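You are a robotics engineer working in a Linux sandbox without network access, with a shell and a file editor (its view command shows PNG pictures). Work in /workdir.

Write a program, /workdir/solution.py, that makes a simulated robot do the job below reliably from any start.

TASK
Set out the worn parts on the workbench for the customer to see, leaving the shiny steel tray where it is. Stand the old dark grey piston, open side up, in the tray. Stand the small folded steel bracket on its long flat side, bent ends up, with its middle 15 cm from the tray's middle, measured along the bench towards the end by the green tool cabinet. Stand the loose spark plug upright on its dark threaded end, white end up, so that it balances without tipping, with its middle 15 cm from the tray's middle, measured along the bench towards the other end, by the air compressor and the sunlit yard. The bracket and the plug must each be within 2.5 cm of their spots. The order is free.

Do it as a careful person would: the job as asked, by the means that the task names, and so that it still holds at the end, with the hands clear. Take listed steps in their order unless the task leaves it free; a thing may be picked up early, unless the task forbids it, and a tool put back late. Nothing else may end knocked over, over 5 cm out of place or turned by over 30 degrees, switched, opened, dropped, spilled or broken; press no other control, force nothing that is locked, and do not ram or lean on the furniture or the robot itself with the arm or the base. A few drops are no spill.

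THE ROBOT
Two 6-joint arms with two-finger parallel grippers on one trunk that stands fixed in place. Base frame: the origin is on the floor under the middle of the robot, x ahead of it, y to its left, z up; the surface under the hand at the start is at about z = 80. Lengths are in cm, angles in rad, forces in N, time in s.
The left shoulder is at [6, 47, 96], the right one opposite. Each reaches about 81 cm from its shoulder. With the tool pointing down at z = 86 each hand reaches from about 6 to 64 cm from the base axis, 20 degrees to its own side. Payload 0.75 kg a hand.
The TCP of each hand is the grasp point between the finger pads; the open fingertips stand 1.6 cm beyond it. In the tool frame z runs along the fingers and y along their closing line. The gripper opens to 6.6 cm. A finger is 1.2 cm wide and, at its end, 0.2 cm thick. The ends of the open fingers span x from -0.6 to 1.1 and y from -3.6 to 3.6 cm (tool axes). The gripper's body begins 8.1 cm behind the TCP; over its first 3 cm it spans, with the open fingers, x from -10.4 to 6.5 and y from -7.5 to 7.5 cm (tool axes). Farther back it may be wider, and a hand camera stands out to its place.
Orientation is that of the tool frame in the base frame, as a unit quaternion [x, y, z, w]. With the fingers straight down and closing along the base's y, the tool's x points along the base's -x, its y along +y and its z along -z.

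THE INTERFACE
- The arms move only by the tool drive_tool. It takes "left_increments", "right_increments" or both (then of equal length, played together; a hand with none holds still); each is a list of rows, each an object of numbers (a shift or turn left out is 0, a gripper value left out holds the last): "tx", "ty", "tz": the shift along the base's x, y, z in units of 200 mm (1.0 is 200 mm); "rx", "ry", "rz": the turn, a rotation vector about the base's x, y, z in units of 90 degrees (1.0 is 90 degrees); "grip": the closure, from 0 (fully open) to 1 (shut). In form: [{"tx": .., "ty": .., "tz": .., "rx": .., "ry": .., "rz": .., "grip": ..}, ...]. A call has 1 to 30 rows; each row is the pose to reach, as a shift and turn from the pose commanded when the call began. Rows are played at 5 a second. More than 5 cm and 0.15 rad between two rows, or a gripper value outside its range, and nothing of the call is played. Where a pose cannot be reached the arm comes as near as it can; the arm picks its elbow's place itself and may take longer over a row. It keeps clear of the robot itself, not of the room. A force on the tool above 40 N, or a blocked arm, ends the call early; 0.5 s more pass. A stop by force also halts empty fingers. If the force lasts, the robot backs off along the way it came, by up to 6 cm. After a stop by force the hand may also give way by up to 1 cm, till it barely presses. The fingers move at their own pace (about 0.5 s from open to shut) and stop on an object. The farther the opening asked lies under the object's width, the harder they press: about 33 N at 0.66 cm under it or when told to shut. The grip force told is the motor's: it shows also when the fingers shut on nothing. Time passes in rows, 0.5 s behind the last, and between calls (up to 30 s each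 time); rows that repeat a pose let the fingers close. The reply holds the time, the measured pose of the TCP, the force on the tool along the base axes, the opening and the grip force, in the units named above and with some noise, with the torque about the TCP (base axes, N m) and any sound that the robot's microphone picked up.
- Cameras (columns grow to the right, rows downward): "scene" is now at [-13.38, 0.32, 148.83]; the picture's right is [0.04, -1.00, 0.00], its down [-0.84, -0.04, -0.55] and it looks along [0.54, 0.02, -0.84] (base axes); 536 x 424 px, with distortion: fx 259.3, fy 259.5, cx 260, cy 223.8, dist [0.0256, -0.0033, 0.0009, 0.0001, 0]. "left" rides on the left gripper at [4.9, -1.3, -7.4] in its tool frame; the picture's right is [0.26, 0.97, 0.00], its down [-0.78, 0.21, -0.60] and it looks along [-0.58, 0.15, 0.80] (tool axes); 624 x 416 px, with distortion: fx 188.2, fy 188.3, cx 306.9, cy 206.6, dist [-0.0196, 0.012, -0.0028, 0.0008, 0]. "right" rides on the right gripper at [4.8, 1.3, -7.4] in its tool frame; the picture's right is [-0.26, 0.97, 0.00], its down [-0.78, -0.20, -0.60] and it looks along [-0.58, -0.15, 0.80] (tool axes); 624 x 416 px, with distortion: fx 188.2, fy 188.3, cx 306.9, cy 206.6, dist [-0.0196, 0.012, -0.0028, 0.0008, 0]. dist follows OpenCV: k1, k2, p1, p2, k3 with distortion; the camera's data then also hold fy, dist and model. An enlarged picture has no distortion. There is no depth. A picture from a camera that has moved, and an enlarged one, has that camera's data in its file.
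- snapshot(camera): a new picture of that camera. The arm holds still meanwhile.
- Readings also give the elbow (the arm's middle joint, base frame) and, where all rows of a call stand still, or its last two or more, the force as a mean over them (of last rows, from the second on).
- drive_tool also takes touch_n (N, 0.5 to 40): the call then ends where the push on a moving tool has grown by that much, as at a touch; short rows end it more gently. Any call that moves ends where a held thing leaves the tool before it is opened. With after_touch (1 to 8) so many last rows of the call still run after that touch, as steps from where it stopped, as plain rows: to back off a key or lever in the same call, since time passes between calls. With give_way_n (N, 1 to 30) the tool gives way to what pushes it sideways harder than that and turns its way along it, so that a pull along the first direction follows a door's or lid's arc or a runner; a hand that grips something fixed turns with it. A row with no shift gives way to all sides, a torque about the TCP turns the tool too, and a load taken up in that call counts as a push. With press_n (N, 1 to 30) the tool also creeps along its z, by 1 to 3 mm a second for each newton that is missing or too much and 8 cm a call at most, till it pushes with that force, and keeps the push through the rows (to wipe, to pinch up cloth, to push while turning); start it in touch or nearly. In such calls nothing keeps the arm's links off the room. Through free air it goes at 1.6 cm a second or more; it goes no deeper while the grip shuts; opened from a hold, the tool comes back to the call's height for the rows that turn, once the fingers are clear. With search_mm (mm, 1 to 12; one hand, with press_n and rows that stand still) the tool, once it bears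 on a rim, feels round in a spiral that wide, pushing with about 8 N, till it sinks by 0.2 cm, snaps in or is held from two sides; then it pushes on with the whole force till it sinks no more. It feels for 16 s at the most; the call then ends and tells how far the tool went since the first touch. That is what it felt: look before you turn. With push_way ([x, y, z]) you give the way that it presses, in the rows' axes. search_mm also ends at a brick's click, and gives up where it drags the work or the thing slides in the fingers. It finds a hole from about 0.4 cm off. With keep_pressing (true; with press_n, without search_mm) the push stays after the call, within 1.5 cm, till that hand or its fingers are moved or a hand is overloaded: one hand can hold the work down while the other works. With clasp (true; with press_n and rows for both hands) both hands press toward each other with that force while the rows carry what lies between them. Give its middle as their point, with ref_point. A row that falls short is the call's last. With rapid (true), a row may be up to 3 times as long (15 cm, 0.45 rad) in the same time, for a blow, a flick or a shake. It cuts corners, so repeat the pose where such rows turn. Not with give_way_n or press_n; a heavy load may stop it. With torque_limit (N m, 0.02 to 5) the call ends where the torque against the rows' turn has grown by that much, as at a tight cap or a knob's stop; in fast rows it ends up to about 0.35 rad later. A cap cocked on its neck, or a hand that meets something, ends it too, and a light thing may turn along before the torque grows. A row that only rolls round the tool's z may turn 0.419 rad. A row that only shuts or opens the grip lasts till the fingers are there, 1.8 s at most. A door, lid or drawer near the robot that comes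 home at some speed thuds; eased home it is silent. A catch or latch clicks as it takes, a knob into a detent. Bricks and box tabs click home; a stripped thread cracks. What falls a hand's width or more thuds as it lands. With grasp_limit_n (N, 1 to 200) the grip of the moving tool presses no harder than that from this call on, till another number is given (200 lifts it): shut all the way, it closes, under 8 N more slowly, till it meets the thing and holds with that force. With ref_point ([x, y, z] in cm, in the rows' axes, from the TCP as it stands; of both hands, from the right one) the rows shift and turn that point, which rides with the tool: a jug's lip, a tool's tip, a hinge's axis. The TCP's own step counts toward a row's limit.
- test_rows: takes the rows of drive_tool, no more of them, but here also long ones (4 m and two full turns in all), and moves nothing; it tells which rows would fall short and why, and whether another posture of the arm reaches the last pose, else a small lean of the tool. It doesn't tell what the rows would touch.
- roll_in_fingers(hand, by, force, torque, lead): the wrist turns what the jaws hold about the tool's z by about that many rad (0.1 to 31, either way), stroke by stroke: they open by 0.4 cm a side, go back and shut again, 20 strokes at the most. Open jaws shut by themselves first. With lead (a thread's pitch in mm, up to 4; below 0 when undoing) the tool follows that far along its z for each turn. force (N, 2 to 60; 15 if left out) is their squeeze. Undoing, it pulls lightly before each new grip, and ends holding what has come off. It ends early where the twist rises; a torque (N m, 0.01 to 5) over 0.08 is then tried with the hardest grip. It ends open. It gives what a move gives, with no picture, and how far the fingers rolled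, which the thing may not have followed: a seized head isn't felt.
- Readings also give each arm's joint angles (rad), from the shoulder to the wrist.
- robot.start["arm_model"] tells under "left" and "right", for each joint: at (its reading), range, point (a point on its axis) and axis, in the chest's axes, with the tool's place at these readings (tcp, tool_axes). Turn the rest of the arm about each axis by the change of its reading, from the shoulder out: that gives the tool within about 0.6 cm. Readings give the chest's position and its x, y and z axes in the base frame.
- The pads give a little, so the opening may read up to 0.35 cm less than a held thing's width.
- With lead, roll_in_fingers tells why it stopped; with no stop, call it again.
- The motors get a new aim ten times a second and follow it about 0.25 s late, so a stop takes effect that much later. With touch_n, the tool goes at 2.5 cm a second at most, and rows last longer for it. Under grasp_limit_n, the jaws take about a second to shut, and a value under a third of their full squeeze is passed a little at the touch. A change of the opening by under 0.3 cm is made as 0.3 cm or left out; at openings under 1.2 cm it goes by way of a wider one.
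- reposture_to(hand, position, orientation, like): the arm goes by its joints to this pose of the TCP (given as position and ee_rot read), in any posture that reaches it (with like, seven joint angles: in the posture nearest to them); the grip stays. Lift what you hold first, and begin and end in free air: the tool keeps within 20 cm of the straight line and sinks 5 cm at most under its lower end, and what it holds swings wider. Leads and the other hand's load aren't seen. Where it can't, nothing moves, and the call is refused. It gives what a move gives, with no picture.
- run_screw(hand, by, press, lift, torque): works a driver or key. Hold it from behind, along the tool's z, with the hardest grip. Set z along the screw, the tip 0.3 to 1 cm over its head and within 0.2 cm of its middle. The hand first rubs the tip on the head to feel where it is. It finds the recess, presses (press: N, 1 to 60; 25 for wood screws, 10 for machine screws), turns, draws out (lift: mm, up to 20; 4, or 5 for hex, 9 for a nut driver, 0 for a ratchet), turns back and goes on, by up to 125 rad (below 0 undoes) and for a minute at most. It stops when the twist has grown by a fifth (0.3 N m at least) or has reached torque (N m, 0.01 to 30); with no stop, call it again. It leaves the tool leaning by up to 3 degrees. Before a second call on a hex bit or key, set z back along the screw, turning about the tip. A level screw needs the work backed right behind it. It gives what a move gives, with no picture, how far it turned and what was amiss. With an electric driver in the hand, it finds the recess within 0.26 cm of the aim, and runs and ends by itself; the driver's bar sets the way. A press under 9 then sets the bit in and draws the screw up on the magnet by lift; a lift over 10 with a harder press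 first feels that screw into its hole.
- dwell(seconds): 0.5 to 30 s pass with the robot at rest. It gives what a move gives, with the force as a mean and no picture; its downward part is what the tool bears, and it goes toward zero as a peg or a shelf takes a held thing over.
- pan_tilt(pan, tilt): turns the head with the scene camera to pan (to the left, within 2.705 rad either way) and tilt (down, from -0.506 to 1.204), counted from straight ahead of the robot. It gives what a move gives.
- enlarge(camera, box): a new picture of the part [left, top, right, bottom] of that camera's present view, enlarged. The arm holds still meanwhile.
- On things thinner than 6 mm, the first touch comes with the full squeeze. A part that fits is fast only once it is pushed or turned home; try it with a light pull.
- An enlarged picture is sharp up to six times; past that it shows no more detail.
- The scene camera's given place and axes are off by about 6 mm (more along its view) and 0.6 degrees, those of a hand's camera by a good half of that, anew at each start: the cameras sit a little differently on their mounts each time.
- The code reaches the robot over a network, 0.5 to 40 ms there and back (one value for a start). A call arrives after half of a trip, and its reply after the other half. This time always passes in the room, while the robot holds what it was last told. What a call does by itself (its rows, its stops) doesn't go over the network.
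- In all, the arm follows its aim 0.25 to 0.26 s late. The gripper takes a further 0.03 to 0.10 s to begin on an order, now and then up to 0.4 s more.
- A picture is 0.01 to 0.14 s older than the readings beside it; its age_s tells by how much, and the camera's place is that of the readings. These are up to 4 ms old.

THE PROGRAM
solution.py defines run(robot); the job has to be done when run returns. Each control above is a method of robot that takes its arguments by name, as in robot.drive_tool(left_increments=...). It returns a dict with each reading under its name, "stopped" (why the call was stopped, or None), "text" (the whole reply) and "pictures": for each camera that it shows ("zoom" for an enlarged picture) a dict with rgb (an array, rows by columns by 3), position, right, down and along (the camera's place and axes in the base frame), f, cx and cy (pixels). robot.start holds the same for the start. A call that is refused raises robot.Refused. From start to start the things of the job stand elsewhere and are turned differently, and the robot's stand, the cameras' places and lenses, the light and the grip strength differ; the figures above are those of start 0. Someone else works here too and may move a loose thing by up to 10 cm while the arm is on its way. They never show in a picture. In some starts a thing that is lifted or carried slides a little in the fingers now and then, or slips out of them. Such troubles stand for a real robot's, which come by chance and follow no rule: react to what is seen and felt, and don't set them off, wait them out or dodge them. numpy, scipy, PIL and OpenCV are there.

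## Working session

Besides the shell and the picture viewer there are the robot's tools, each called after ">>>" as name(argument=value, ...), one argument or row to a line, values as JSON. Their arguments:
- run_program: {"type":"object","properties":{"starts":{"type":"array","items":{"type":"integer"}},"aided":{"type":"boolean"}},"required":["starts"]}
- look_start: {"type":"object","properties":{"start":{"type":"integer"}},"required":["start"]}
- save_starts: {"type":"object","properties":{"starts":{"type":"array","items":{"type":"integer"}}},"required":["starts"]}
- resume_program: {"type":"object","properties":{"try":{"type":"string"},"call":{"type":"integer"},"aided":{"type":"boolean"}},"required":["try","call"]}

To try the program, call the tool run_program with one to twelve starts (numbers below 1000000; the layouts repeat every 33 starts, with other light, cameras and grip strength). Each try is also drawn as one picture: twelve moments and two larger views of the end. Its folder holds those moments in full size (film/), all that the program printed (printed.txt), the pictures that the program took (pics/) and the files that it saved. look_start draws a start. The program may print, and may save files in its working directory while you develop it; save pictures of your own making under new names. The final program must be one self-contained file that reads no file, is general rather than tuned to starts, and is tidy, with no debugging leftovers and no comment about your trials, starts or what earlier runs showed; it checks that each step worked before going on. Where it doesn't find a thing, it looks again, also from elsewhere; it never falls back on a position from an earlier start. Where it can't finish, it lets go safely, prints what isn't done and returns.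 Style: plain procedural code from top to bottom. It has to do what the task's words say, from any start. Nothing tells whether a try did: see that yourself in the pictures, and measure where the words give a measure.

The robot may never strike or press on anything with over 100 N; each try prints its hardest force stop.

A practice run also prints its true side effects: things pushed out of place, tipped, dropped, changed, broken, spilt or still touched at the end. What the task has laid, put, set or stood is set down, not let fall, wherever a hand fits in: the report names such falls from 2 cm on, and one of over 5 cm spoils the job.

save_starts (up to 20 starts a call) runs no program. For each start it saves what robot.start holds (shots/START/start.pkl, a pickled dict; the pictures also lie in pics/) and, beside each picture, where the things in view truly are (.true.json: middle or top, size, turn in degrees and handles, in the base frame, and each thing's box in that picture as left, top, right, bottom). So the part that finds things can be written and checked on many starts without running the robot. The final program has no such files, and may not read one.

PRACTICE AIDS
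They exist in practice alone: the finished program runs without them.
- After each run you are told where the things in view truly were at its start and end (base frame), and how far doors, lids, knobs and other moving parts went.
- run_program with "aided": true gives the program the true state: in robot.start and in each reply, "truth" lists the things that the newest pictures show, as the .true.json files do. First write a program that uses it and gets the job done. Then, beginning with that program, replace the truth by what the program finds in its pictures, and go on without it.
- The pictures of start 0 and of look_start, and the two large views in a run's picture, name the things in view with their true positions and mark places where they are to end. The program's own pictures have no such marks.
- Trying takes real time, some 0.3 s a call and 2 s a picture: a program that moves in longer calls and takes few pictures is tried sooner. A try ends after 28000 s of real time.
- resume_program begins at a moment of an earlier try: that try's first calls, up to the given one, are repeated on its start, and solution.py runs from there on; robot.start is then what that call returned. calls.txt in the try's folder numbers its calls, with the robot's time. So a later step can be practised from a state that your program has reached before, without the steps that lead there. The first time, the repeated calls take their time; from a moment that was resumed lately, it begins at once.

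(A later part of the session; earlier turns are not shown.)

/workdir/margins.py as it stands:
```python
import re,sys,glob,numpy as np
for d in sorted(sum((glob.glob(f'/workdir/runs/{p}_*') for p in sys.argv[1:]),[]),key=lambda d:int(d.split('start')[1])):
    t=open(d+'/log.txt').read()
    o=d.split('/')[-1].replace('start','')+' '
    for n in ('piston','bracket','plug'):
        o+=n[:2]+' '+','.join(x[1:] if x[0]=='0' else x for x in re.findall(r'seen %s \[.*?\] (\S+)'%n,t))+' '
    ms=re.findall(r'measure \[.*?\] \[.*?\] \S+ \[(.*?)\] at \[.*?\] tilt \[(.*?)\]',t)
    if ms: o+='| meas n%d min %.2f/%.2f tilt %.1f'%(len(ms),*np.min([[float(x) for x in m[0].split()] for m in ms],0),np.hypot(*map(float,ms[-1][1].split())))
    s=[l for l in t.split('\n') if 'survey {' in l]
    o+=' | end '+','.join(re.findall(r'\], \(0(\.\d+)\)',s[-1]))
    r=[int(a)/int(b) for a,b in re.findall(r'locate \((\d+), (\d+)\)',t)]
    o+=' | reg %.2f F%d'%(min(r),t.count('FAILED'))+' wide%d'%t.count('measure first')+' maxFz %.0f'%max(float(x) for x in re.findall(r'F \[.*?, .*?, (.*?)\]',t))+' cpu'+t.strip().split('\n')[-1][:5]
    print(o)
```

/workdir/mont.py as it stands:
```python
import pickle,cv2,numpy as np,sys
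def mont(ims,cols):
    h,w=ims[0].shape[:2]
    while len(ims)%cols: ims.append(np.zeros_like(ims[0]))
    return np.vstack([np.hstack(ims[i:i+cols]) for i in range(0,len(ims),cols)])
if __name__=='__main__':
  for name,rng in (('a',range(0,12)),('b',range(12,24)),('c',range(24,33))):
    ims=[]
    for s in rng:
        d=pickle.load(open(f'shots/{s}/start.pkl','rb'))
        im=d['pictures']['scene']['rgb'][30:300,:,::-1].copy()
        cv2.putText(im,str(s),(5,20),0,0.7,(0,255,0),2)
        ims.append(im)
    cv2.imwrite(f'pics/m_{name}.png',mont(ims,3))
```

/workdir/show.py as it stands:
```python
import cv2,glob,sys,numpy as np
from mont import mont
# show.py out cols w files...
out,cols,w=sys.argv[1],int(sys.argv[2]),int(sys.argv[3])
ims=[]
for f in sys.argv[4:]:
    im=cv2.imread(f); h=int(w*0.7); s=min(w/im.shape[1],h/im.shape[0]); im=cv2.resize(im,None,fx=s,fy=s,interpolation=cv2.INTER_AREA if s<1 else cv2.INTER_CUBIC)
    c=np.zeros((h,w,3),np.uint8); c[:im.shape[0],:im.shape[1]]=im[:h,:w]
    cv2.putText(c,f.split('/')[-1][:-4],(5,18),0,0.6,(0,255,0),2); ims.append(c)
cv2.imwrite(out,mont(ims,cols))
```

```bash
cd /workdir && cat src/e_move.py src/f_job.py
```

```text
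# ---------------------------------------------------------------- moving a hand

def read_pose(reply, hand):
    return frame(reply[hand + "_position"], Rotation.from_quat(reply[hand + "_ee_rot"]).as_matrix())


def new_arm(robot, hand):
    """What is known of an arm. "shift" and "twist" lead from its reading to its true pose, "eye" on to its
    camera; "load" names what it holds in "grip"."""
    read = read_pose(robot.start, hand)
    eye = inv(read) @ as_view(robot.start["pictures"][hand])["pose"]
    return dict(robot=robot, hand=hand, read=read, shift=np.zeros(3), twist=np.eye(3), given_eye=eye, eye=eye,
                calibrated=False, level=None, opening=robot.start[hand + "_grip_width"], push=0,
                load=None, grip=None, dropped=set())


def where(arm):
    return frame(arm["read"][:3, 3] + arm["shift"], arm["read"][:3, :3] @ arm["twist"])


def drive(arm, gaps, **columns):
    """Move the hand through these gaps from where it is now."""
    hand, steps = arm["hand"], [np.zeros(6)]
    for end in np.array(gaps, float):
        count = 1 + int(max(norm((end - steps[-1])[:3]) / 2.5, norm((end - steps[-1])[3:]) / 0.12))
        steps += list(np.linspace(steps[-1], end, count + 1)[1:])
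    keys, units = ("tx", "ty", "tz", "rx", "ry", "rz"), np.repeat([20, np.pi / 2], 3)
    rows = [dict(zip(keys, (step / units).tolist()), **columns) for step in steps[1:31]]
    reply = arm["robot"].drive_tool(**{hand + "_increments": rows})
    arm["read"], arm["opening"] = read_pose(reply, hand), reply[hand + "_grip_width"]
    arm["push"] = reply[hand + "_contact_force"][2]
    note("   drive", hand[0], len(rows), deg(steps[-1]), "->", where(arm)[:3, 3], "w", arm["opening"], "F", reply[hand + "_contact_force"], "REACH" if "out of reach" in reply["text"] else "", reply["stopped"] or "", [l for l in reply["text"].split("\n") if "sound" in l or "hear" in l])  #D
    if arm["load"] and arm["opening"] < THINGS[arm["load"]]["width"] - 0.75:
        name, arm["load"] = arm["load"], None
        arm["dropped"].add(name)
        raise Setback(f"the {name} slipped out of the fingers")
    if reply["stopped"]:
        raise Setback(f"the {hand} arm was stopped: {reply['stopped'][:60]}")


def set_fingers(arm, opening):
    drive(arm, np.zeros((5, 6)), grip=1 - opening / OPEN)


def settle(arm, target, tolerance, slack=0.5):
    """Work the hand up to a pose: its soft joints stop short, so what is left is asked for again."""
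    for _ in range(16):
        off = gap(where(arm), target)
        if norm(off[3:]) < 0.1 * tolerance:
            if norm(off[:3]) < tolerance:
                break
            off[3:] = 0
        if arm["push"] > BEARING and off[2] < 0:
            break
        drive(arm, [off / max(1, -off[2] / 1.5)])
    note("  settle", _, deg(gap(where(arm), target)))  #D
    if norm(gap(where(arm), target)[:3]) > tolerance + slack:
        raise Setback(f"the {arm['hand']} hand did not get where it should")


def ease(arm):
    """Take the arm's push off whatever it bears on, without lifting it."""
    for _ in range(10):
        if arm["push"] > 5:
            drive(arm, [[0, 0, 0.4, 0, 0, 0]])


def lower(arm, height, beyond):
    """Let the load down in small steps till it rests, which is expected with the hand at this height. The hand
    goes no farther than so much beyond."""
    pressed = 0
    while (before := where(arm)[2, 3]) > height - beyond and arm["push"] < BEARING:
        step = np.clip(before - height, 0.2, 0.5)
        drive(arm, [[0, 0, -step, 0, 0, 0]])
        sunk = before - where(arm)[2, 3]
        pressed = 0 if sunk > 0.5 * step else pressed + step - sunk
        if pressed > (0.25 if before < height + 0.3 else 3):
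            break
    ease(arm)
    note("  lowered", where(arm)[2, 3] - height)  #D


def locate(arm, bench):
    """Take a picture with the hand and return that view. Where it shows enough wood, learn the hand's true pose."""
    view = as_view(arm["robot"].snapshot(camera=arm["hand"])["pictures"][arm["hand"]])
    arm["read"] = view["pose"] @ inv(arm["given_eye"])
    for guess in (where(arm), arm["read"], nudged(where(arm), 0, (0.05, 0, 0)), nudged(where(arm), 0, (0, 0.05, 0))):
        found = register(dict(view, pose=guess @ arm["eye"]), bench)
        if found:
            true = found["pose"] @ inv(arm["eye"])
            note("  locate", found["agreed"], "change", deg(gap(where(arm), true)))  #D
            arm["shift"], arm["twist"] = true[:3, 3] - arm["read"][:3, 3], arm["read"][:3, :3].T @ true[:3, :3]
            arm["level"] = found["level"]
            return dict(found, located=True)
    note("  locate FAILED")  #D
    return dict(view, pose=where(arm) @ arm["eye"], level=arm["level"] or bench["level"], located=False)


def travel(arm, bench, end, clearance):
    """Take the hand to a pose over end, keeping it and its load so far over everything on the way."""
    points, stride = hand_points(arm["opening"])[0], 6
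    if arm["load"]:
        points, stride = np.vstack([points, body(arm["load"], inv(arm["grip"]))]), 3
    poses = route(arm["hand"], where(arm), end, points, relief(bench["things"], arm["load"]), clearance)
    note(" travel", arm["hand"], len(poses), poses[0][:3, 3], poses[-1][:3, 3], "min x", min(p[0, 3] for p in poses))  #D
    settle(arm, poses[0], 0.8, slack=clearance / 2)
    drop_at = np.random.default_rng(int(1000 * arm["read"][0, 3])).choice(range(1, len(poses), stride))  #D
    for i in range(1, len(poses), stride):
        if arm["load"] in DEV.get("drop", []) and i == drop_at: DEV["drop"].remove(arm["load"]); note("DROP"); n = arm["load"]; arm["load"] = None; drive(arm, [gap(where(arm), pose) for pose in poses[i:i + stride]], grip=1 - (THINGS[n]["width"] + 0.4) / OPEN); arm["load"] = n; set_fingers(arm, 0)  #D
        drive(arm, [gap(where(arm), pose) for pose in poses[i:i + stride]])
        if arm["load"] and i % (2 * stride) > stride:
            locate(arm, bench)
        note("   off", deg(gap(where(arm), poses[i:i + stride][-1])))  #D
    settle(arm, poses[-1], 0.8, slack=clearance / 2)


def park(arm, bench):
    """Take the hand out of the head camera's view of the bench."""
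    side = np.sign(SHOULDER[arm["hand"]][1])
    pose = frame([22, side * 42, 108], tool(-20 * side, 0))
    if norm(gap(where(arm), pose)[:3]) > 3:
        travel(arm, bench, pose, 6)


def bare_spots(bench, radius, near):
    """Points of the bench with bare wood all around, the nearest first."""
    bare = cv2.morphologyEx(bench["wood"].astype(np.uint8), cv2.MORPH_CLOSE, np.ones((9, 9)))
    room = CELL * cv2.distanceTransform(bare, cv2.DIST_L2, 3)
    return sorted(map_points()[::30, ::30][room[::30, ::30] > radius], key=lambda spot: norm(spot[:2] - near))


def calibrate(arm, bench):
    """Find where the hand's camera truly sits, from the corners of the open fingertips against bare wood."""
    hand, tips = arm["hand"], block([0.89], (-OPEN / 2, OPEN / 2), [1.5])
    for spot in bare_spots(bench, 7, [36, 0.6 * SHOULDER[hand][1]])[:12:4]:
        travel(arm, bench, frame(spot + [-2, 0, 8], tool(0, 0)), 5)
        view = as_view(arm["robot"].enlarge(camera=hand, box=[190, 100, 430, 260])["pictures"]["zoom"])
        light = np.log(blur(view["rgb"], 1.0).mean(2) + 6)
        dark = (light < np.mean(np.percentile(light, (5, 60)))).astype(np.uint8)
        dark = cv2.dilate(cv2.morphologyEx(dark, cv2.MORPH_OPEN, np.ones((9, 9))), np.ones((11, 11))) & dark
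        pixels, corners = np.argwhere(dark)[:, ::-1], []
        for expected in project(dict(view, pose=arm["given_eye"]), tips):
            near = np.vstack([pixels[norm(pixels - expected, axis=1) < 60], expected + [0, 99]])
            corners.append(near[(near @ [0.7 * np.sign(view["centre"][0] - expected[0]), -1]).argmax()])
        solved = least_squares(
            lambda x: (project(dict(view, pose=nudged(arm["given_eye"], x)), tips) - corners).ravel(), np.zeros(3))
        note(" calibrate", hand, solved.x, solved.fun)  #D
        if np.abs(solved.fun).max() < 4 and np.abs(solved.x).max() < 1.2:
            arm["eye"], arm["calibrated"] = nudged(arm["given_eye"], solved.x), True
            return
    raise Setback(f"the {hand} hand's camera did not make out its fingertips")


# ---------------------------------------------------------------- looking over the bench

def enlarged(robot, wide, point, half_width):
    """The head camera's close view of a point; half_width is the tangent of half its angle."""
    half, size = half_width * wide["f"] * [1, 0.79], np.array(wide["rgb"].shape[1::-1])
    middle = np.clip(project(wide, point), half, size - half - 1)
    box = np.r_[middle - half, middle + half].astype(int).tolist()
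    return as_view(robot.enlarge(camera="scene", box=box)["pictures"]["zoom"])


def look_around(arms, bench, name):
    """Look for a thing with the hands' cameras, from above the bench."""
    for arm in arms.values():
        side, thing = np.sign(SHOULDER[arm["hand"]][1]), None
        for x, y in ((26, 10), (42, 6), (42, 20), (26, 26)):
            travel(arm, bench, frame([x, side * y, BENCH + 18], tool(0, 0)), 10)
            view = locate(arm, bench)
            thing = view["located"] and search(join_map([view]), name, bench)
            if thing:
                break
        park(arm, bench)
        if thing:
            return thing
    return None


def survey(robot, arms, bench):
    """Map the bench anew and find the things on it: where they are expected, else anywhere, else from elsewhere."""
    robot.pan_tilt(pan=0, tilt=0.88)
    wide = as_view(robot.snapshot(camera="scene")["pictures"]["scene"])
    tiles = [enlarged(robot, wide, [x, y, BENCH], 0.23) for x in (30, 48, 68) for y in (-27, 0, 27)]
    bench.update(join_map(tiles), wide=wide)
    things = bench["things"]
    for name in THINGS:
        thing = refine(bench, things.pop(name), (4, 2, 1)) if name in things else None
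        note(" expected", name, thing and (thing["rest"], thing["place"], round(thing["score"], 2)))  #D
        if not thing or credit(thing, bench["doubts"]) < THINGS[name]["sure"]:
            thing = search(bench, name, bench)
        if name in DEV.get("blind", []): DEV["blind"].remove(name); thing = None  #D
        if thing:
            things[name] = thing
            keep("survey_" + name, bench, name, thing["pose"])  #D
    for name in THINGS:
        if name not in things and (thing := look_around(arms, bench, name)):
            things[name] = thing
    note("survey", {n: (t["rest"], t["place"].round(2).tolist(), round(t["score"], 2)) for n, t in bench["things"].items()})  #D


def goal_spots(bench):
    """The parts' spots. The grain runs along the bench; the green cabinet is at its left end, the yard at its right."""
    field, wood = edge_field(bench, 1.0), shrink(bench["wood"], 9)
    angle = 0.5 * np.arctan2(field[1][wood].sum(), -field[0][wood].sum())
    middle, leftward = bench["things"]["tray"]["place"][:2], np.array([-np.sin(angle), np.cos(angle)])
    return {"piston": middle, "bracket": middle + SPACING * leftward, "plug": middle - SPACING * leftward}


def unfinished(bench):
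    """The parts that are not seen standing on their spots."""
    things = bench["things"]
    if "tray" not in things:
        return list(PARTS)
    spots = goal_spots(bench)

    def done(name):
        if name not in things or things[name]["rest"] != "upright":
            return False
        spot = things[name]["place"][:2]
        return in_tray(things, spot, 2.7) if name == "piston" else norm(spot - spots[name]) < 1.8

    return [name for name in PARTS if not done(name)]


# ---------------------------------------------------------------- taking a part up and setting it down

def plan_for(bench, name, held=None):
    """The best plan that brings a part to its spot; failing that, one that lays it where there is such a plan."""
    thing, spot, heights = bench["things"][name], goal_spots(bench)[name], relief(bench["things"], name)
    sight = (spot - bench["pose"][:2, 3]) / norm(spot - bench["pose"][:2, 3])

    def blindness(pose):
        """The plug's swing in the fingers shows only where the head looks along their closing line."""
        return 2 * (1 - abs(pose[:2, 1] @ sight)) if name == "plug" else 0

    @lru_cache
    def stopovers(x, y):
        poses = [resting(name, thing["rest"], (x, y, yaw)) for yaw in range(0, 360, 30)]
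        onward = [best_plan(ways_to_take(pose, heights), goals[::2], heights) for pose in poses]
        return [dict(pose, cost=lambda _, cost=plan["cost"]: cost) for pose, plan in zip(poses, onward) if plan]

    floor = TRAY_FLOOR if name == "piston" else BENCH
    goals = [dict(resting(name, "upright", (*spot, yaw), floor), cost=blindness) for yaw in range(0, 360, 15)]
    for awkward in (False, True):
        ways = [held] if held else ways_to_take(thing, heights, bench["tried"], awkward)
        plan = best_plan(ways, goals, heights)
        for x, y, _ in bare_spots(bench, 6, [36, 0.8 * spot[1]])[:12] if ways else []:
            plan = plan or best_plan(ways, stopovers(x, y), heights)
        note("PLAN", name, awkward, plan and (plan["hand"], plan["goal"]["rest"], plan["goal"]["place"].round(1).tolist(), "lean", np.degrees(np.arccos(-plan["pose"][2, 2])).round(), np.degrees(np.arccos(-(plan["goal"]["pose"] @ plan["grip"])[2, 2])).round(), round(plan["cost"], 2)))  #D
        if plan:
            return plan
    return None


def confirm(view, bench, name):
    """Check in a hand's view that a part rests where it is thought to, and note its exact place."""
    thing = bench["things"][name]
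    seen = refine(view, thing, (4, 2, 1))
    note("  seen", name, seen["place"] - thing["place"], seen["score"])  #D
    keep("seen_" + name, view, name, seen["pose"])  #D
    if seen["score"] < 0.7 * LIKE:
        bench["doubts"].append(thing)
        raise Setback(f"the {name} is not as expected")
    bench["things"][name] = seen
    return seen["pose"]


def take(arm, bench, plan):
    """Come in along the fingers, following the part in the hand's camera, and close on it."""
    name, thing = plan["name"], bench["things"][plan["name"]]
    above = min(body(name, thing["pose"])[:, 2].max() - thing["floor"] + 0.5, 5)
    travel(arm, bench, backed(plan["pose"], 5), 3.5)
    set_fingers(arm, opening_for(name))
    view = locate(arm, bench)
    if not view["located"]:
        raise Setback(f"the {arm['hand']} hand could not tell where it is")
    settle(arm, backed(confirm(view, bench, name) @ plan["approach"], above), 0.25)
    target = confirm(locate(arm, bench), bench, name) @ plan["approach"]
    settle(arm, backed(target, above / 2), 0.25)
    settle(arm, raised(target, 0.5), 0.2)
    settle(arm, target, 0.15)
    ease(arm)
    note("  at pick", deg(gap(where(arm), target)))  #D
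    arm["grip"] = plan["grip"] @ inv(target) @ where(arm)
    set_fingers(arm, 0)
    if abs(arm["opening"] - THINGS[name]["width"]) > 0.6:
        raise Setback(f"the fingers did not close on the {name}")
    arm["load"] = name


def off_fingers(view, hand, level):
    """Where a view shows no edges of the nearly shut hand, save those against something white."""
    points, mask = hand_points(1.0)[0], np.ones(view["rgb"].shape[:2], np.uint8)
    for side in (-1, 1):
        half = project(view, placed(hand, points[side * points[:, 1] > 0]))
        cv2.fillConvexPoly(mask, cv2.convexHull(half.astype(np.int32)), 0)
    white = np.log(blur(view["rgb"], 1.0)[..., 2] + 6) > level + 0.3
    return shrink(mask, 11) | ~shrink(~white, 7)


def measure_plug(arm, bench):
    """Find how the plug sits in the fingers, from the hand's camera and the head's together."""
    near = locate(arm, bench)
    hand, hold = where(arm), frame(THINGS["plug"]["hold"])
    guess = hand @ inv(arm["grip"])
    far = enlarged(arm["robot"], bench["wide"], placed(guess, [0, 0, 3.3]), 0.1)
    far.update(level=bench["level"], mask=off_fingers(far, hand, bench["level"]))

    def poses_of(x):
        pose = nudged(guess @ hold, x[:3], [x[3], x[4], 0]) @ inv(hold)
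        return pose, pose @ frame(0.4 * np.tanh(x[5]) * UP)     # the cameras may differ a little on its height

    def moved(across, along, swing):
        return [*hand[:3, :3] @ [across, 0, along], *swing * hand[:2, 1], 0]

    def fitted(starts):
        return fit([near, far], "plug", poses_of, starts, [0.3, 0.3, 0.3, 0.08, 0.08, 0.5], (4, 2.2, 1.2))

    x, scores = fitted([moved(0, 0, swing) for swing in (0, -0.2, 0.2)])
    if scores[0] < 0.28 or scores[1] < 0.38:    # it may have slid far between the pads, or swung about their line
        note("  measure first", x[:3], np.degrees(x[3:5]), x[5], np.array(scores))  #D
        field, slides = edge_field(far, 3), np.mgrid[-2:2.1:0.3, -0.8:2.1:0.25].reshape(2, -1).T
        trials = []
        for swing in np.arange(-1.2, 1.3, 0.08):
            pixels = project(far, [poses_of(moved(*slide, swing))[0][:3, 3] for slide in [(0, 0), *slides]])
            likes = likeness(far, field, "plug", poses_of(moved(0, 0, swing))[0], pixels[1:] - pixels[0])
            trials.append((likes.max(), moved(*slides[likes.argmax()], swing)))
        x, scores = max((x, scores), fitted([x for _, x in sorted(trials)[-5:]]), key=lambda result: sum(result[1]))
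    pose = poses_of(x)[0]
    keep("near", near, "plug", pose); keep("far", far, "plug", poses_of(x)[1])  #D
    note("  measure", x[:3], np.degrees(x[3:5]), x[5], np.array(scores), "at", pose[:3, 3], "tilt", np.degrees(pose[:2, 2]))  #D
    if scores[0] < 0.2 or scores[1] < 0.3 or not near["located"]:
        raise Setback("the plug could not be made out in the fingers")
    arm["grip"] = inv(pose) @ hand
    return pose


def balance(arm, bench, goal):
    """Bring the held plug down on its spot, till it bears on the bench and is seen to be plumb."""
    down = False
    for height in (1.5, 0.8) + 6 * (0.6,):
        held = measure_plug(arm, bench)
        tilt, axis = np.arccos(min(held[2, 2], 1)), np.cross(held[:3, 2], UP)
        if down and tilt < 0.06 and held[2, 3] < BENCH + 0.5:
            return
        if tilt > 0.2:
            break
        target = frame(goal["pose"][:3, 3], matrix(axis) @ held[:3, :3]) @ arm["grip"]
        down = tilt < 0.03 and norm(held[:3, 3] - goal["pose"][:3, 3]) < 1.2
        if down:
            lower(arm, target[2, 3], 1.5)
        else:
            settle(arm, raised(target, height), 0.2)
    raise Setback("the plug does not stand plumb")


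def set_down(arm, bench, goal):
    """Carry the held part to the goal and let it down till it rests; if it has slid, that is sooner than expected."""
    target = goal["pose"] @ arm["grip"]
    travel(arm, bench, target, 3)
    if goal["name"] == "plug" and goal["rest"] == "upright":
        balance(arm, bench, goal)
    else:
        for height in (2, 0.8):
            locate(arm, bench)
            settle(arm, raised(target, height), 0.25, slack=4)
        lower(arm, target[2, 3], 1.5)


def put(arm, bench, goal):
    """Set the held part down, by a new plan where it has moved in the fingers, and let go."""
    name = arm["load"]
    for tries_left in range(4, -1, -1):
        try:
            set_down(arm, bench, goal)
            break
        except Setback as setback:
            held = dict(hand=arm["hand"], pose=where(arm), grip=arm["grip"], cost=0)
            plan = tries_left and arm["load"] and plan_for(bench, name, held)
            if not plan:
                raise
            print(setback)
            note("SETBACK (held)", setback)  #D
            goal = plan["goal"]
    spot = (where(arm) @ inv(arm["grip"]) @ inv(THINGS[name]["rests"][goal["rest"]][0]))[:2, 3]
    arm["load"], bench["things"][name] = None, resting(name, goal["rest"], (*spot, goal["place"][2]), goal["floor"])
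    set_fingers(arm, OPEN)
    if name == "plug":                          # to the head, one that has toppled away from it looks much the same
        confirm(locate(arm, bench), bench, name)


def clear_hand(arm, bench):
    """Set down whatever the hand still holds, right there; open it and park it."""
    if name := arm["load"]:
        lower(arm, where(arm)[2, 3] + BENCH - body(name, where(arm) @ inv(arm["grip"]))[:, 2].min(), 5)
        arm["load"], bench["things"][name]["pose"] = None, where(arm) @ inv(arm["grip"])
    if arm["opening"] < OPEN - 0.5:
        set_fingers(arm, OPEN)
    park(arm, bench)


# ---------------------------------------------------------------- the job

def next_plan(arms, bench, todo):
    """A plan for the first part that has one. A part that fell onto its spot is set down again where that can be."""
    fallen = [name for name in PARTS if name not in todo and any(name in arm["dropped"] for arm in arms.values())]
    tries = [way["name"] for way in bench["tried"]]
    for name in sorted(fallen + todo, key=lambda name: tries.count(name) // 3):
        for arm in arms.values():
            arm["dropped"].discard(name)
        if {name, "tray"} <= set(bench["things"]) and (plan := plan_for(bench, name)):
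            return plan
    return None


def run(robot):
    arms = {hand: new_arm(robot, hand) for hand in SHOULDER}
    bench, todo, idle = dict(things={}, doubts=[], tried=[]), list(PARTS), 0
    for rounds_left in range(20, -1, -1):
        try:
            for arm in arms.values():
                clear_hand(arm, bench)
            survey(robot, arms, bench)
            todo = unfinished(bench)
            plan = rounds_left > 2 and next_plan(arms, bench, todo)
            if not plan:
                idle += 1
                if not todo or idle > 2:
                    break
                continue
            arm = arms[plan["hand"]]
            bench["tried"].append(plan)
            if not arm["calibrated"]:
                calibrate(arm, bench)
            take(arm, bench, plan)
            put(arm, bench, plan["goal"])
        except (Setback, robot.Refused) as setback:
            print(setback)
            note("SETBACK", setback)  #D
    print("Not done: " + ", ".join(todo) if todo else "All three parts stand on their spots.")
```

```bash
cd /workdir && python margins.py 012; for s in 60 62 63 65; do echo == $s; grep -E "SETBACK|survey|DROP|seen|PLAN" runs/012_start$s/log.txt | cut -c1-230; done
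```

```text
012_60 pi .69,.81 br .6,.56,.58,.55 pl .64,.67,.65,.67,.55 | meas n4 min 0.40/0.49 tilt 0.8 | end .87,.75,.75,.58 | reg 0.69 F0 wide0 maxFz 9 cpu  126
012_61 pi .79,.79,.82,.81 br .65,.67,.64,.64 pl .66,.7,.66,.65,.65,.63,.65,.6 | meas n4 min 0.46/0.44 tilt 0.8 | end .87,.79,.71,.56 | reg 0.68 F0 wide0 maxFz 11 cpu  172
012_62 pi .14,.81,.81,.81,.81 br .66,.64,.65,.63 pl .65,.69,.65,.69,.56 | meas n4 min 0.43/0.51 tilt 0.4 | end .88,.78,.76,.58 | reg 0.64 F0 wide0 maxFz 13 cpu  135
012_63 pi .79,.85,.19,.85,.85 br .67,.54,.57,.51 pl .63,.7,.68,.63,.71,.65,.67,.56 | meas n4 min 0.50/0.47 tilt 0.6 | end .88,.77,.75,.57 | reg 0.71 F0 wide0 maxFz 9 cpu  180
012_64 pi .85,.86,.8,.81 br .55,.57,.55,.55 pl .67,.7,.66,.7,.52 | meas n4 min 0.40/0.46 tilt 1.0 | end .85,.75,.71,.58 | reg 0.65 F0 wide0 maxFz 8 cpu  161
012_65 pi .19,.77,.81,.67,.7 br .59,.58,.65,.59 pl .67,.71,.69,.69,.53 | meas n4 min 0.42/0.54 tilt 0.6 | end .88,.72,.74,.55 | reg 0.65 F1 wide0 maxFz 22 cpu  147
== 60
   52 survey {'tray': ('up', [50.72, -14.87, 180.17], (0.88)), 'piston': ('up', [26.31, -12.02, 0.0], (0.81)), 'bracket': ('up', [33.7, 14.15, 90.02], (0.81)), 'plug': ('lying', [35.42, -17.54, -0.06], (0.69))}
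   53 PLAN piston False ('right', 'up', [50.7, -14.9, 15.0], 'lean', (20.0), (20.0), (0.83))
   55   seen piston [6.2  1.14 0.  ] 0.69
   56   seen piston [-0.01  0.08  0.  ] 0.81
   57 DROP
   57 SETBACK the piston slipped out of the fingers
   69 survey {'tray': ('up', [50.71, -14.75, 180.25], (0.87)), 'piston': ('lying', [49.82, -9.94, 349.78], (0.74)), 'bracket': ('up', [33.7, 14.18, 90.02], (0.81)), 'plug': ('lying', [35.43, -17.54, -0.04], (0.68))}
   69 PLAN piston False None
   69 PLAN piston True None
   69 PLAN bracket False ('left', 'up', [50.7, 0.3, 120.0], 'lean', (20.0), (20.0), (1.38))
   71   seen bracket [-0.02 -0.21  0.07] 0.6
   72   seen bracket [-0.02  0.21  0.16] 0.56
   72 DROP
   72 SETBACK the bracket slipped out of the fingers
   75 survey {'tray': ('up', [50.71, -14.75, 180.22], (0.87)), 'piston': ('lying', [49.82, -9.94, 349.86], (0.75)), 'bracket': ('up', [33.05, 14.38, 90.8], (0.8)), 'plug': ('lying', [35.42, -17.54, -0.05], (0.69))}
   76 PLAN piston False None
   76 PLAN piston True None
   76 PLAN bracket False ('left', 'up', [50.6, 0.3, 120.0], 'lean', (20.0), (20.0), (1.72))
   78   seen bracket [-0.03 -0.27 -0.75] 0.58
   79   seen bracket [-0.04  0.25  0.8 ] 0.55
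   87 survey {'tray': ('up', [50.71, -14.75, 180.25], (0.87)), 'piston': ('lying', [49.83, -9.94, 349.41], (0.75)), 'bracket': ('up', [50.65, 0.15, 119.73], (0.75)), 'plug': ('lying', [35.42, -17.54, -0.09], (0.69))}
   88 PLAN piston False None
   88 PLAN piston True None
   88 PLAN plug False ('right', 'up', [50.8, -29.7, 75.0], 'lean', (30.0), (60.0), (1.95))
   90   seen plug [ 0.05 -0.01  0.28] 0.64
   92   seen plug [-0.    0.03 -0.15] 0.67
   92 DROP
   92 SETBACK the plug slipped out of the fingers
   94 survey {'tray': ('up', [50.71, -14.75, 180.21], (0.87)), 'piston': ('lying', [49.82, -9.94, 349.78], (0.75)), 'bracket': ('up', [50.65, 0.15, 119.73], (0.75)), 'plug': ('lying', [34.98, -16.78, -3.59], (0.69))}
   94 PLAN piston False None
   94 PLAN piston True None
   94 PLAN plug False ('right', 'up', [50.8, -29.8, 75.0], 'lean', (30.0), (60.0), (2.18))
   96   seen plug [ 0.05 -0.02  0.29] 0.65
   98   seen plug [ 0.01  0.02 -0.09] 0.67
  116   seen plug [0.02 0.03 0.  ] 0.55
  119 survey {'tray': ('up', [50.71, -14.75, 180.21], (0.87)), 'piston': ('lying', [49.82, -9.94, 349.87], (0.74)), 'bracket': ('up', [50.65, 0.15, 119.75], (0.75)), 'plug': ('up', [50.66, -29.73, 75.0], (0.58))}
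  119 PLAN piston False None
  119 PLAN piston True None
  122 survey {'tray': ('up', [50.71, -14.75, 180.23], (0.87)), 'piston': ('lying', [49.83, -9.94, 349.33], (0.75)), 'bracket': ('up', [50.65, 0.15, 119.72], (0.75)), 'plug': ('up', [50.66, -29.73, 75.0], (0.58))}
  123 PLAN piston False None
  123 PLAN piston True None
  126 survey {'tray': ('up', [50.71, -14.75, 180.22], (0.87)), 'piston': ('lying', [49.82, -9.94, 349.69], (0.75)), 'bracket': ('up', [50.62, 0.15, 119.52], (0.75)), 'plug': ('up', [50.66, -29.73, 75.0], (0.58))}
  126 PLAN piston False None
  126 PLAN piston True None
== 62
   45 survey {'tray': ('up', [50.4, -6.18, -0.67], (0.87)), 'piston': ('up', [24.66, -3.45, 0.0], (0.75)), 'bracket': ('up', [24.3, 10.98, 90.03], (0.81)), 'plug': ('lying', [35.67, -13.37, -0.79], (0.69))}
   46 PLAN piston False ('right', 'up', [50.4, -6.2, 30.0], 'lean', (20.0), (20.0), (1.18))
   48   seen piston [ 2.59 -0.72  0.  ] 0.14
   48 SETBACK the piston is not as expected
   51 survey {'tray': ('up', [50.41, -6.18, -0.69], (0.88)), 'piston': ('up', [27.97, -9.74, 0.0], (0.77)), 'bracket': ('up', [24.3, 10.98, 90.01], (0.81)), 'plug': ('lying', [35.68, -13.37, -0.82], (0.69))}
   52 PLAN piston False ('right', 'up', [50.4, -6.2, 285.0], 'lean', (20.0), (20.0), (1.24))
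   54   seen piston [ 0.11 -0.01  0.  ] 0.81
   55   seen piston [-0.02  0.06  0.  ] 0.81
   55 DROP
   55 SETBACK the piston slipped out of the fingers
   58 survey {'tray': ('up', [50.41, -6.18, -0.73], (0.88)), 'piston': ('up', [27.94, -8.99, 0.0], (0.8)), 'bracket': ('up', [24.3, 10.95, 90.0], (0.81)), 'plug': ('lying', [35.69, -13.37, -0.79], (0.69))}
   60 PLAN piston False ('right', 'up', [50.4, -6.2, 15.0], 'lean', (30.0), (30.0), (1.28))
   61   seen piston [0.04 0.01 0.  ] 0.81
   63   seen piston [0.01 0.03 0.  ] 0.81
   70 survey {'tray': ('up', [50.41, -6.18, -0.7], (0.88)), 'piston': ('up', [50.24, -6.48, 15.0], (0.78)), 'bracket': ('up', [24.3, 10.96, 90.02], (0.81)), 'plug': ('lying', [35.67, -13.37, -0.81], (0.69))}
   70 PLAN bracket False ('left', 'up', [50.5, 8.8, 135.0], 'lean', (10.0), (10.0), (0.84))
   72   seen bracket [-0.03  0.19 -0.71] 0.66
   73   seen bracket [-0.01 -0.24 -1.24] 0.64
   73 DROP
   73 SETBACK the bracket slipped out of the fingers
   89 survey {'tray': ('up', [50.41, -6.18, -0.68], (0.88)), 'piston': ('up', [50.24, -6.48, 15.0], (0.78)), 'bracket': ('up', [30.68, 10.07, 100.15], (0.8)), 'plug': ('lying', [35.68, -13.37, -0.81], (0.69))}
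   89 PLAN bracket False ('left', 'up', [50.5, 8.8, 135.0], 'lean', (10.0), (10.0), (1.01))
   90   seen bracket [-0.1   0.21 -0.25] 0.65
   92   seen bracket [ 0.06 -0.24 -0.73] 0.63
  100 survey {'tray': ('up', [50.41, -6.18, -0.69], (0.88)), 'piston': ('up', [50.24, -6.48, 15.0], (0.79)), 'bracket': ('up', [50.78, 8.86, 135.86], (0.77)), 'plug': ('lying', [35.67, -13.37, -0.76], (0.69))}
  100 PLAN plug False ('right', 'up', [50.3, -21.2, 90.0], 'lean', (25.0), (65.0), (2.26))
  103   seen plug [ 0.04 -0.01 -0.03] 0.65
  104   seen plug [-0.    0.01 -0.07] 0.69
  104 DROP
  104 SETBACK the plug slipped out of the fingers
  107 survey {'tray': ('up', [50.41, -6.18, -0.65], (0.88)), 'piston': ('up', [50.24, -6.48, 15.0], (0.78)), 'bracket': ('up', [50.79, 8.86, 135.86], (0.77)), 'plug': ('lying', [35.59, -13.68, -1.95], (0.69))}
  107 PLAN plug False ('right', 'up', [50.3, -21.2, 90.0], 'lean', (25.0), (65.0), (2.5))
  110   seen plug [ 0.02 -0.03 -0.08] 0.65
  112   seen plug [ 0.02  0.01 -0.12] 0.69
  132   seen plug [-0.    0.04  0.  ] 0.56
  135 survey {'tray': ('up', [50.41, -6.18, -0.71], (0.88)), 'piston': ('up', [50.24, -6.48, 15.0], (0.78)), 'bracket': ('up', [50.79, 8.86, 135.83], (0.76)), 'plug': ('up', [50.41, -21.11, 90.0], (0.58))}
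== 63
   48 survey {'tray': ('up', [56.47, -5.41, -0.27], (0.88)), 'piston': ('up', [38.97, -6.07, 0.0], (0.8)), 'bracket': ('up', [41.87, 3.85, 90.02], (0.79)), 'plug': ('lying', [36.35, -14.36, -0.81], (0.7))}
   49 PLAN piston False ('right', 'up', [56.5, -5.4, 45.0], 'lean', (30.0), (30.0), (1.73))
   51   seen piston [ 0.08 -0.04  0.  ] 0.79
   52   seen piston [-0.01 -0.    0.  ] 0.85
   53 DROP
   53 SETBACK the piston slipped out of the fingers
   55 survey {'tray': ('up', [56.48, -5.4, -0.4], (0.88)), 'piston': ('up', [39.59, -6.22, 0.0], (0.8)), 'bracket': ('up', [41.86, 3.85, 90.0], (0.79)), 'plug': ('lying', [36.35, -14.36, -0.8], (0.7))}
   56 PLAN piston False ('right', 'up', [56.5, -5.4, 300.0], 'lean', (30.0), (30.0), (1.74))
   58   seen piston [-0.58 -3.42  0.  ] 0.19
   58 SETBACK the piston is not as expected
   66 survey {'tray': ('up', [56.47, -5.41, -0.31], (0.88)), 'piston': ('up', [33.9, -2.83, 0.0], (0.78)), 'bracket': ('up', [41.86, 3.85, 90.01], (0.79)), 'plug': ('lying', [36.35, -14.36, -0.81], (0.69))}
   67 PLAN piston False ('right', 'up', [56.5, -5.4, 270.0], 'lean', (30.0), (30.0), (1.84))
   69   seen piston [ 0.12 -0.03  0.  ] 0.85
   70   seen piston [ 0.01 -0.01  0.  ] 0.85
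   81 survey {'tray': ('up', [56.48, -5.4, -0.43], (0.88)), 'piston': ('up', [56.61, -5.21, 270.0], (0.77)), 'bracket': ('up', [41.86, 3.85, 90.03], (0.79)), 'plug': ('lying', [36.35, -14.36, -0.79], (0.7))}
   82 PLAN bracket False ('left', 'up', [56.5, 9.6, 135.0], 'lean', (20.0), (20.0), (0.76))
   84   seen bracket [-0.03  0.04  0.02] 0.67
   85   seen bracket [-0.   -0.08 -0.33] 0.54
   87 DROP
   87 SETBACK the bracket slipped out of the fingers
  101 survey {'tray': ('up', [56.48, -5.4, -0.4], (0.88)), 'piston': ('up', [56.61, -5.21, 270.0], (0.77)), 'bracket': ('up', [49.87, 11.99, 111.18], (0.76)), 'plug': ('lying', [36.35, -14.36, -0.8], (0.7))}
  102 PLAN bracket False ('left', 'up', [56.5, 9.6, 135.0], 'lean', (20.0), (20.0), (0.81))
  104   seen bracket [-0.06 -0.15 -1.72] 0.57
  105   seen bracket [-0.07  0.17  0.63] 0.51
  111 survey {'tray': ('up', [56.48, -5.4, -0.42], (0.88)), 'piston': ('up', [56.61, -5.21, 270.0], (0.77)), 'bracket': ('up', [56.97, 9.28, 133.48], (0.75)), 'plug': ('lying', [36.35, -14.36, -0.8], (0.7))}
  112 PLAN plug False ('right', 'up', [56.5, -20.4, 90.0], 'lean', (25.0), (65.0), (2.06))
  114   seen plug [ 0.03 -0.01  0.32] 0.63
  116   seen plug [ 0.04  0.01 -0.23] 0.7
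  116 DROP
  116 SETBACK the plug slipped out of the fingers
  139 survey {'tray': ('up', [56.48, -5.4, -0.43], (0.88)), 'piston': ('up', [56.61, -5.21, 270.0], (0.77)), 'bracket': ('up', [56.97, 9.28, 133.47], (0.75)), 'plug': ('lying', [34.59, -5.36, 12.6], (0.68))}
  140 PLAN plug False ('right', 'lying', [35.0, -15.0, 330.0], 'lean', (10.0), (10.0), (1.7))
  142   seen plug [ 0.05 -0.01  0.37] 0.68
  144   seen plug [ 0.02 -0.02  0.02] 0.63
  149   seen plug [-0.06 -0.06 -0.62] 0.71
  152 survey {'tray': ('up', [56.48, -5.4, -0.4], (0.88)), 'piston': ('up', [56.61, -5.21, 270.0], (0.77)), 'bracket': ('up', [56.97, 9.27, 133.36], (0.75)), 'plug': ('lying', [35.16, -14.86, 329.85], (0.72))}
  152 PLAN plug False ('right', 'up', [56.5, -20.4, 75.0], 'lean', (35.0), (55.0), (1.37))
  154   seen plug [0.04 0.01 0.01] 0.65
  156   seen plug [ 0.    0.01 -0.25] 0.67
  177   seen plug [0.04 0.1  0.  ] 0.56
  180 survey {'tray': ('up', [56.48, -5.4, -0.41], (0.88)), 'piston': ('up', [56.61, -5.21, 270.0], (0.77)), 'bracket': ('up', [56.98, 9.27, 133.36], (0.75)), 'plug': ('up', [56.51, -20.27, 75.0], (0.57))}
== 65
   46 survey {'tray': ('up', [49.12, 3.06, 0.02], (0.87)), 'piston': ('up', [38.3, -4.53, 0.0], (0.79)), 'bracket': ('up', [26.03, 11.24, 90.01], (0.8)), 'plug': ('lying', [36.68, -12.81, 0.01], (0.69))}
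   47 PLAN piston False ('left', 'up', [49.1, 3.1, 15.0], 'lean', (30.0), (30.0), (1.41))
   48   seen piston [-2.44  4.69  0.  ] 0.19
   48 SETBACK the piston is not as expected
   56 survey {'tray': ('up', [49.15, 3.07, -0.32], (0.82)), 'piston': ('up', [39.56, 5.37, 0.0], (0.75)), 'bracket': ('up', [26.03, 11.23, 90.02], (0.8)), 'plug': ('lying', [36.68, -12.81, 0.0], (0.69))}
   57 PLAN piston False ('left', 'up', [49.2, 3.1, 345.0], 'lean', (30.0), (30.0), (1.24))
   58   seen piston [-0.04  0.01  0.  ] 0.77
   59   seen piston [ 0.04 -0.04  0.  ] 0.81
   59 DROP
   59 SETBACK the piston slipped out of the fingers
   69 survey {'tray': ('up', [49.14, 3.07, -0.29], (0.85)), 'piston': ('lying', [38.93, 7.38, 180.06], (0.79)), 'bracket': ('up', [26.03, 11.23, 90.03], (0.81)), 'plug': ('lying', [36.68, -12.81, 0.01], (0.69))}
   69 PLAN piston False ('left', 'up', [49.1, 3.1, 0.0], 'lean', (40.0), (50.0), (2.04))
   71   seen piston [ 0.01  0.02 -0.4 ] 0.67
   73   seen piston [0.02 0.01 0.04] 0.7
   87 survey {'tray': ('up', [49.12, 3.07, 0.03], (0.88)), 'piston': ('up', [49.14, 2.88, 0.0], (0.72)), 'bracket': ('up', [26.03, 11.23, 90.0], (0.8)), 'plug': ('lying', [36.68, -12.81, 0.05], (0.69))}
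   88 PLAN bracket False ('left', 'up', [49.2, 18.1, 120.0], 'lean', (0.0), (nan), (0.31))
   89   seen bracket [-0.05  0.15  0.12] 0.59
   90   seen bracket [-0.01  0.04 -0.13] 0.58
   91 DROP
   91 SETBACK the bracket slipped out of the fingers
  105 survey {'tray': ('up', [49.12, 3.06, 0.02], (0.88)), 'piston': ('up', [49.14, 2.88, 0.0], (0.72)), 'bracket': ('up', [36.86, 14.77, 113.53], (0.78)), 'plug': ('lying', [36.68, -12.81, 0.03], (0.69))}
  105 PLAN bracket False ('left', 'up', [49.1, 18.1, 120.0], 'lean', (0.0), (0.0), (0.29))
  107   seen bracket [-0.13  0.09 -0.34] 0.65
  108   seen bracket [ 0.01 -0.06 -0.41] 0.59
  114 survey {'tray': ('up', [49.12, 3.06, 0.01], (0.88)), 'piston': ('up', [49.14, 2.88, 0.0], (0.72)), 'bracket': ('up', [49.54, 17.85, 120.82], (0.74)), 'plug': ('lying', [36.68, -12.81, 0.05], (0.69))}
  115 PLAN plug False ('right', 'up', [49.1, -11.9, 90.0], 'lean', (25.0), (65.0), (2.27))
  117   seen plug [ 0.01  0.04 -0.46] 0.67
  119   seen plug [ 0.02 -0.01  0.04] 0.71
  120 DROP
  120 SETBACK the plug slipped out of the fingers
  123 survey {'tray': ('up', [49.13, 3.06, 0.01], (0.88)), 'piston': ('up', [49.14, 2.88, 0.0], (0.72)), 'bracket': ('up', [49.53, 17.86, 121.04], (0.74)), 'plug': ('lying', [36.34, -14.14, 26.86], (0.67))}
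  123 PLAN plug False ('right', 'up', [49.1, -11.9, 90.0], 'lean', (20.0), (70.0), (2.59))
  125   seen plug [0.01 0.02 0.29] 0.69
  127   seen plug [ 0.   -0.02  0.19] 0.69
  145   seen plug [0.01 0.04 0.  ] 0.53
  147 survey {'tray': ('up', [49.12, 3.06, 0.02], (0.88)), 'piston': ('up', [49.14, 2.88, 0.0], (0.72)), 'bracket': ('up', [49.53, 17.86, 121.05], (0.74)), 'plug': ('up', [49.06, -12.06, 90.0], (0.55))}
```

```bash
cd /workdir && ls runs/012_start60 runs/012_start60/film | head -80; cat runs/012_start60/printed.txt; ls runs | tail -30
```

```text
runs/012_start60:
calls.txt
film
film.png
k01_survey_tray.png
k02_survey_piston.png
k03_survey_bracket.png
k04_survey_plug.png
k05_seen_piston.png
k06_seen_piston.png
k07_survey_tray.png
k08_survey_piston.png
k09_survey_bracket.png
k10_survey_plug.png
k11_seen_bracket.png
k12_seen_bracket.png
k13_survey_tray.png
k14_survey_piston.png
k15_survey_bracket.png
k16_survey_plug.png
k17_seen_bracket.png
k18_seen_bracket.png
k19_survey_tray.png
k20_survey_piston.png
k21_survey_bracket.png
k22_survey_plug.png
k23_seen_plug.png
k24_seen_plug.png
k25_survey_tray.png
k26_survey_piston.png
k27_survey_bracket.png
k28_survey_plug.png
k29_seen_plug.png
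k30_seen_plug.png
k31_near.png
k32_far.png
k33_near.png
k34_far.png
k35_near.png
k36_far.png
k37_near.png
k38_far.png
k39_seen_plug.png
k40_survey_tray.png
k41_survey_piston.png
k42_survey_bracket.png
k43_survey_plug.png
k44_survey_tray.png
k45_survey_piston.png
k46_survey_bracket.png
k47_survey_plug.png
k48_survey_tray.png
k49_survey_piston.png
k50_survey_bracket.png
k51_survey_plug.png
log.txt
pics
printed.txt
solution.py

runs/012_start60/film:
00_0s.png
01_43s.png
02_61s.png
03_85s.png
04_108s.png
05_136s.png
06_154s.png
07_193s.png
08_217s.png
09_265s.png
10_311s.png
11_321s.png
the piston slipped out of the fingers
the bracket slipped out of the fingers
the plug slipped out of the fingers
Not done: piston
008_start0
008_start7
009_start1
009_start10
009_start18
009_start24
009_start3
009_start6
009_start7
009_start8
010_start18
010_start3
010_start35
010_start37
010_start42
010_start7
011_start18
011_start3
011_start35
011_start37
011_start42
011_start57
011_start59
011_start7
012_start60
012_start61
012_start62
012_start63
012_start64
012_start65
```

```bash
cd /workdir && python show.py /tmp/v.png 3 500 runs/012_start60/k49_survey_piston.png runs/012_start60/k48_survey_tray.png runs/012_start60/film/11_321s.png
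```

```text
(no output)
```

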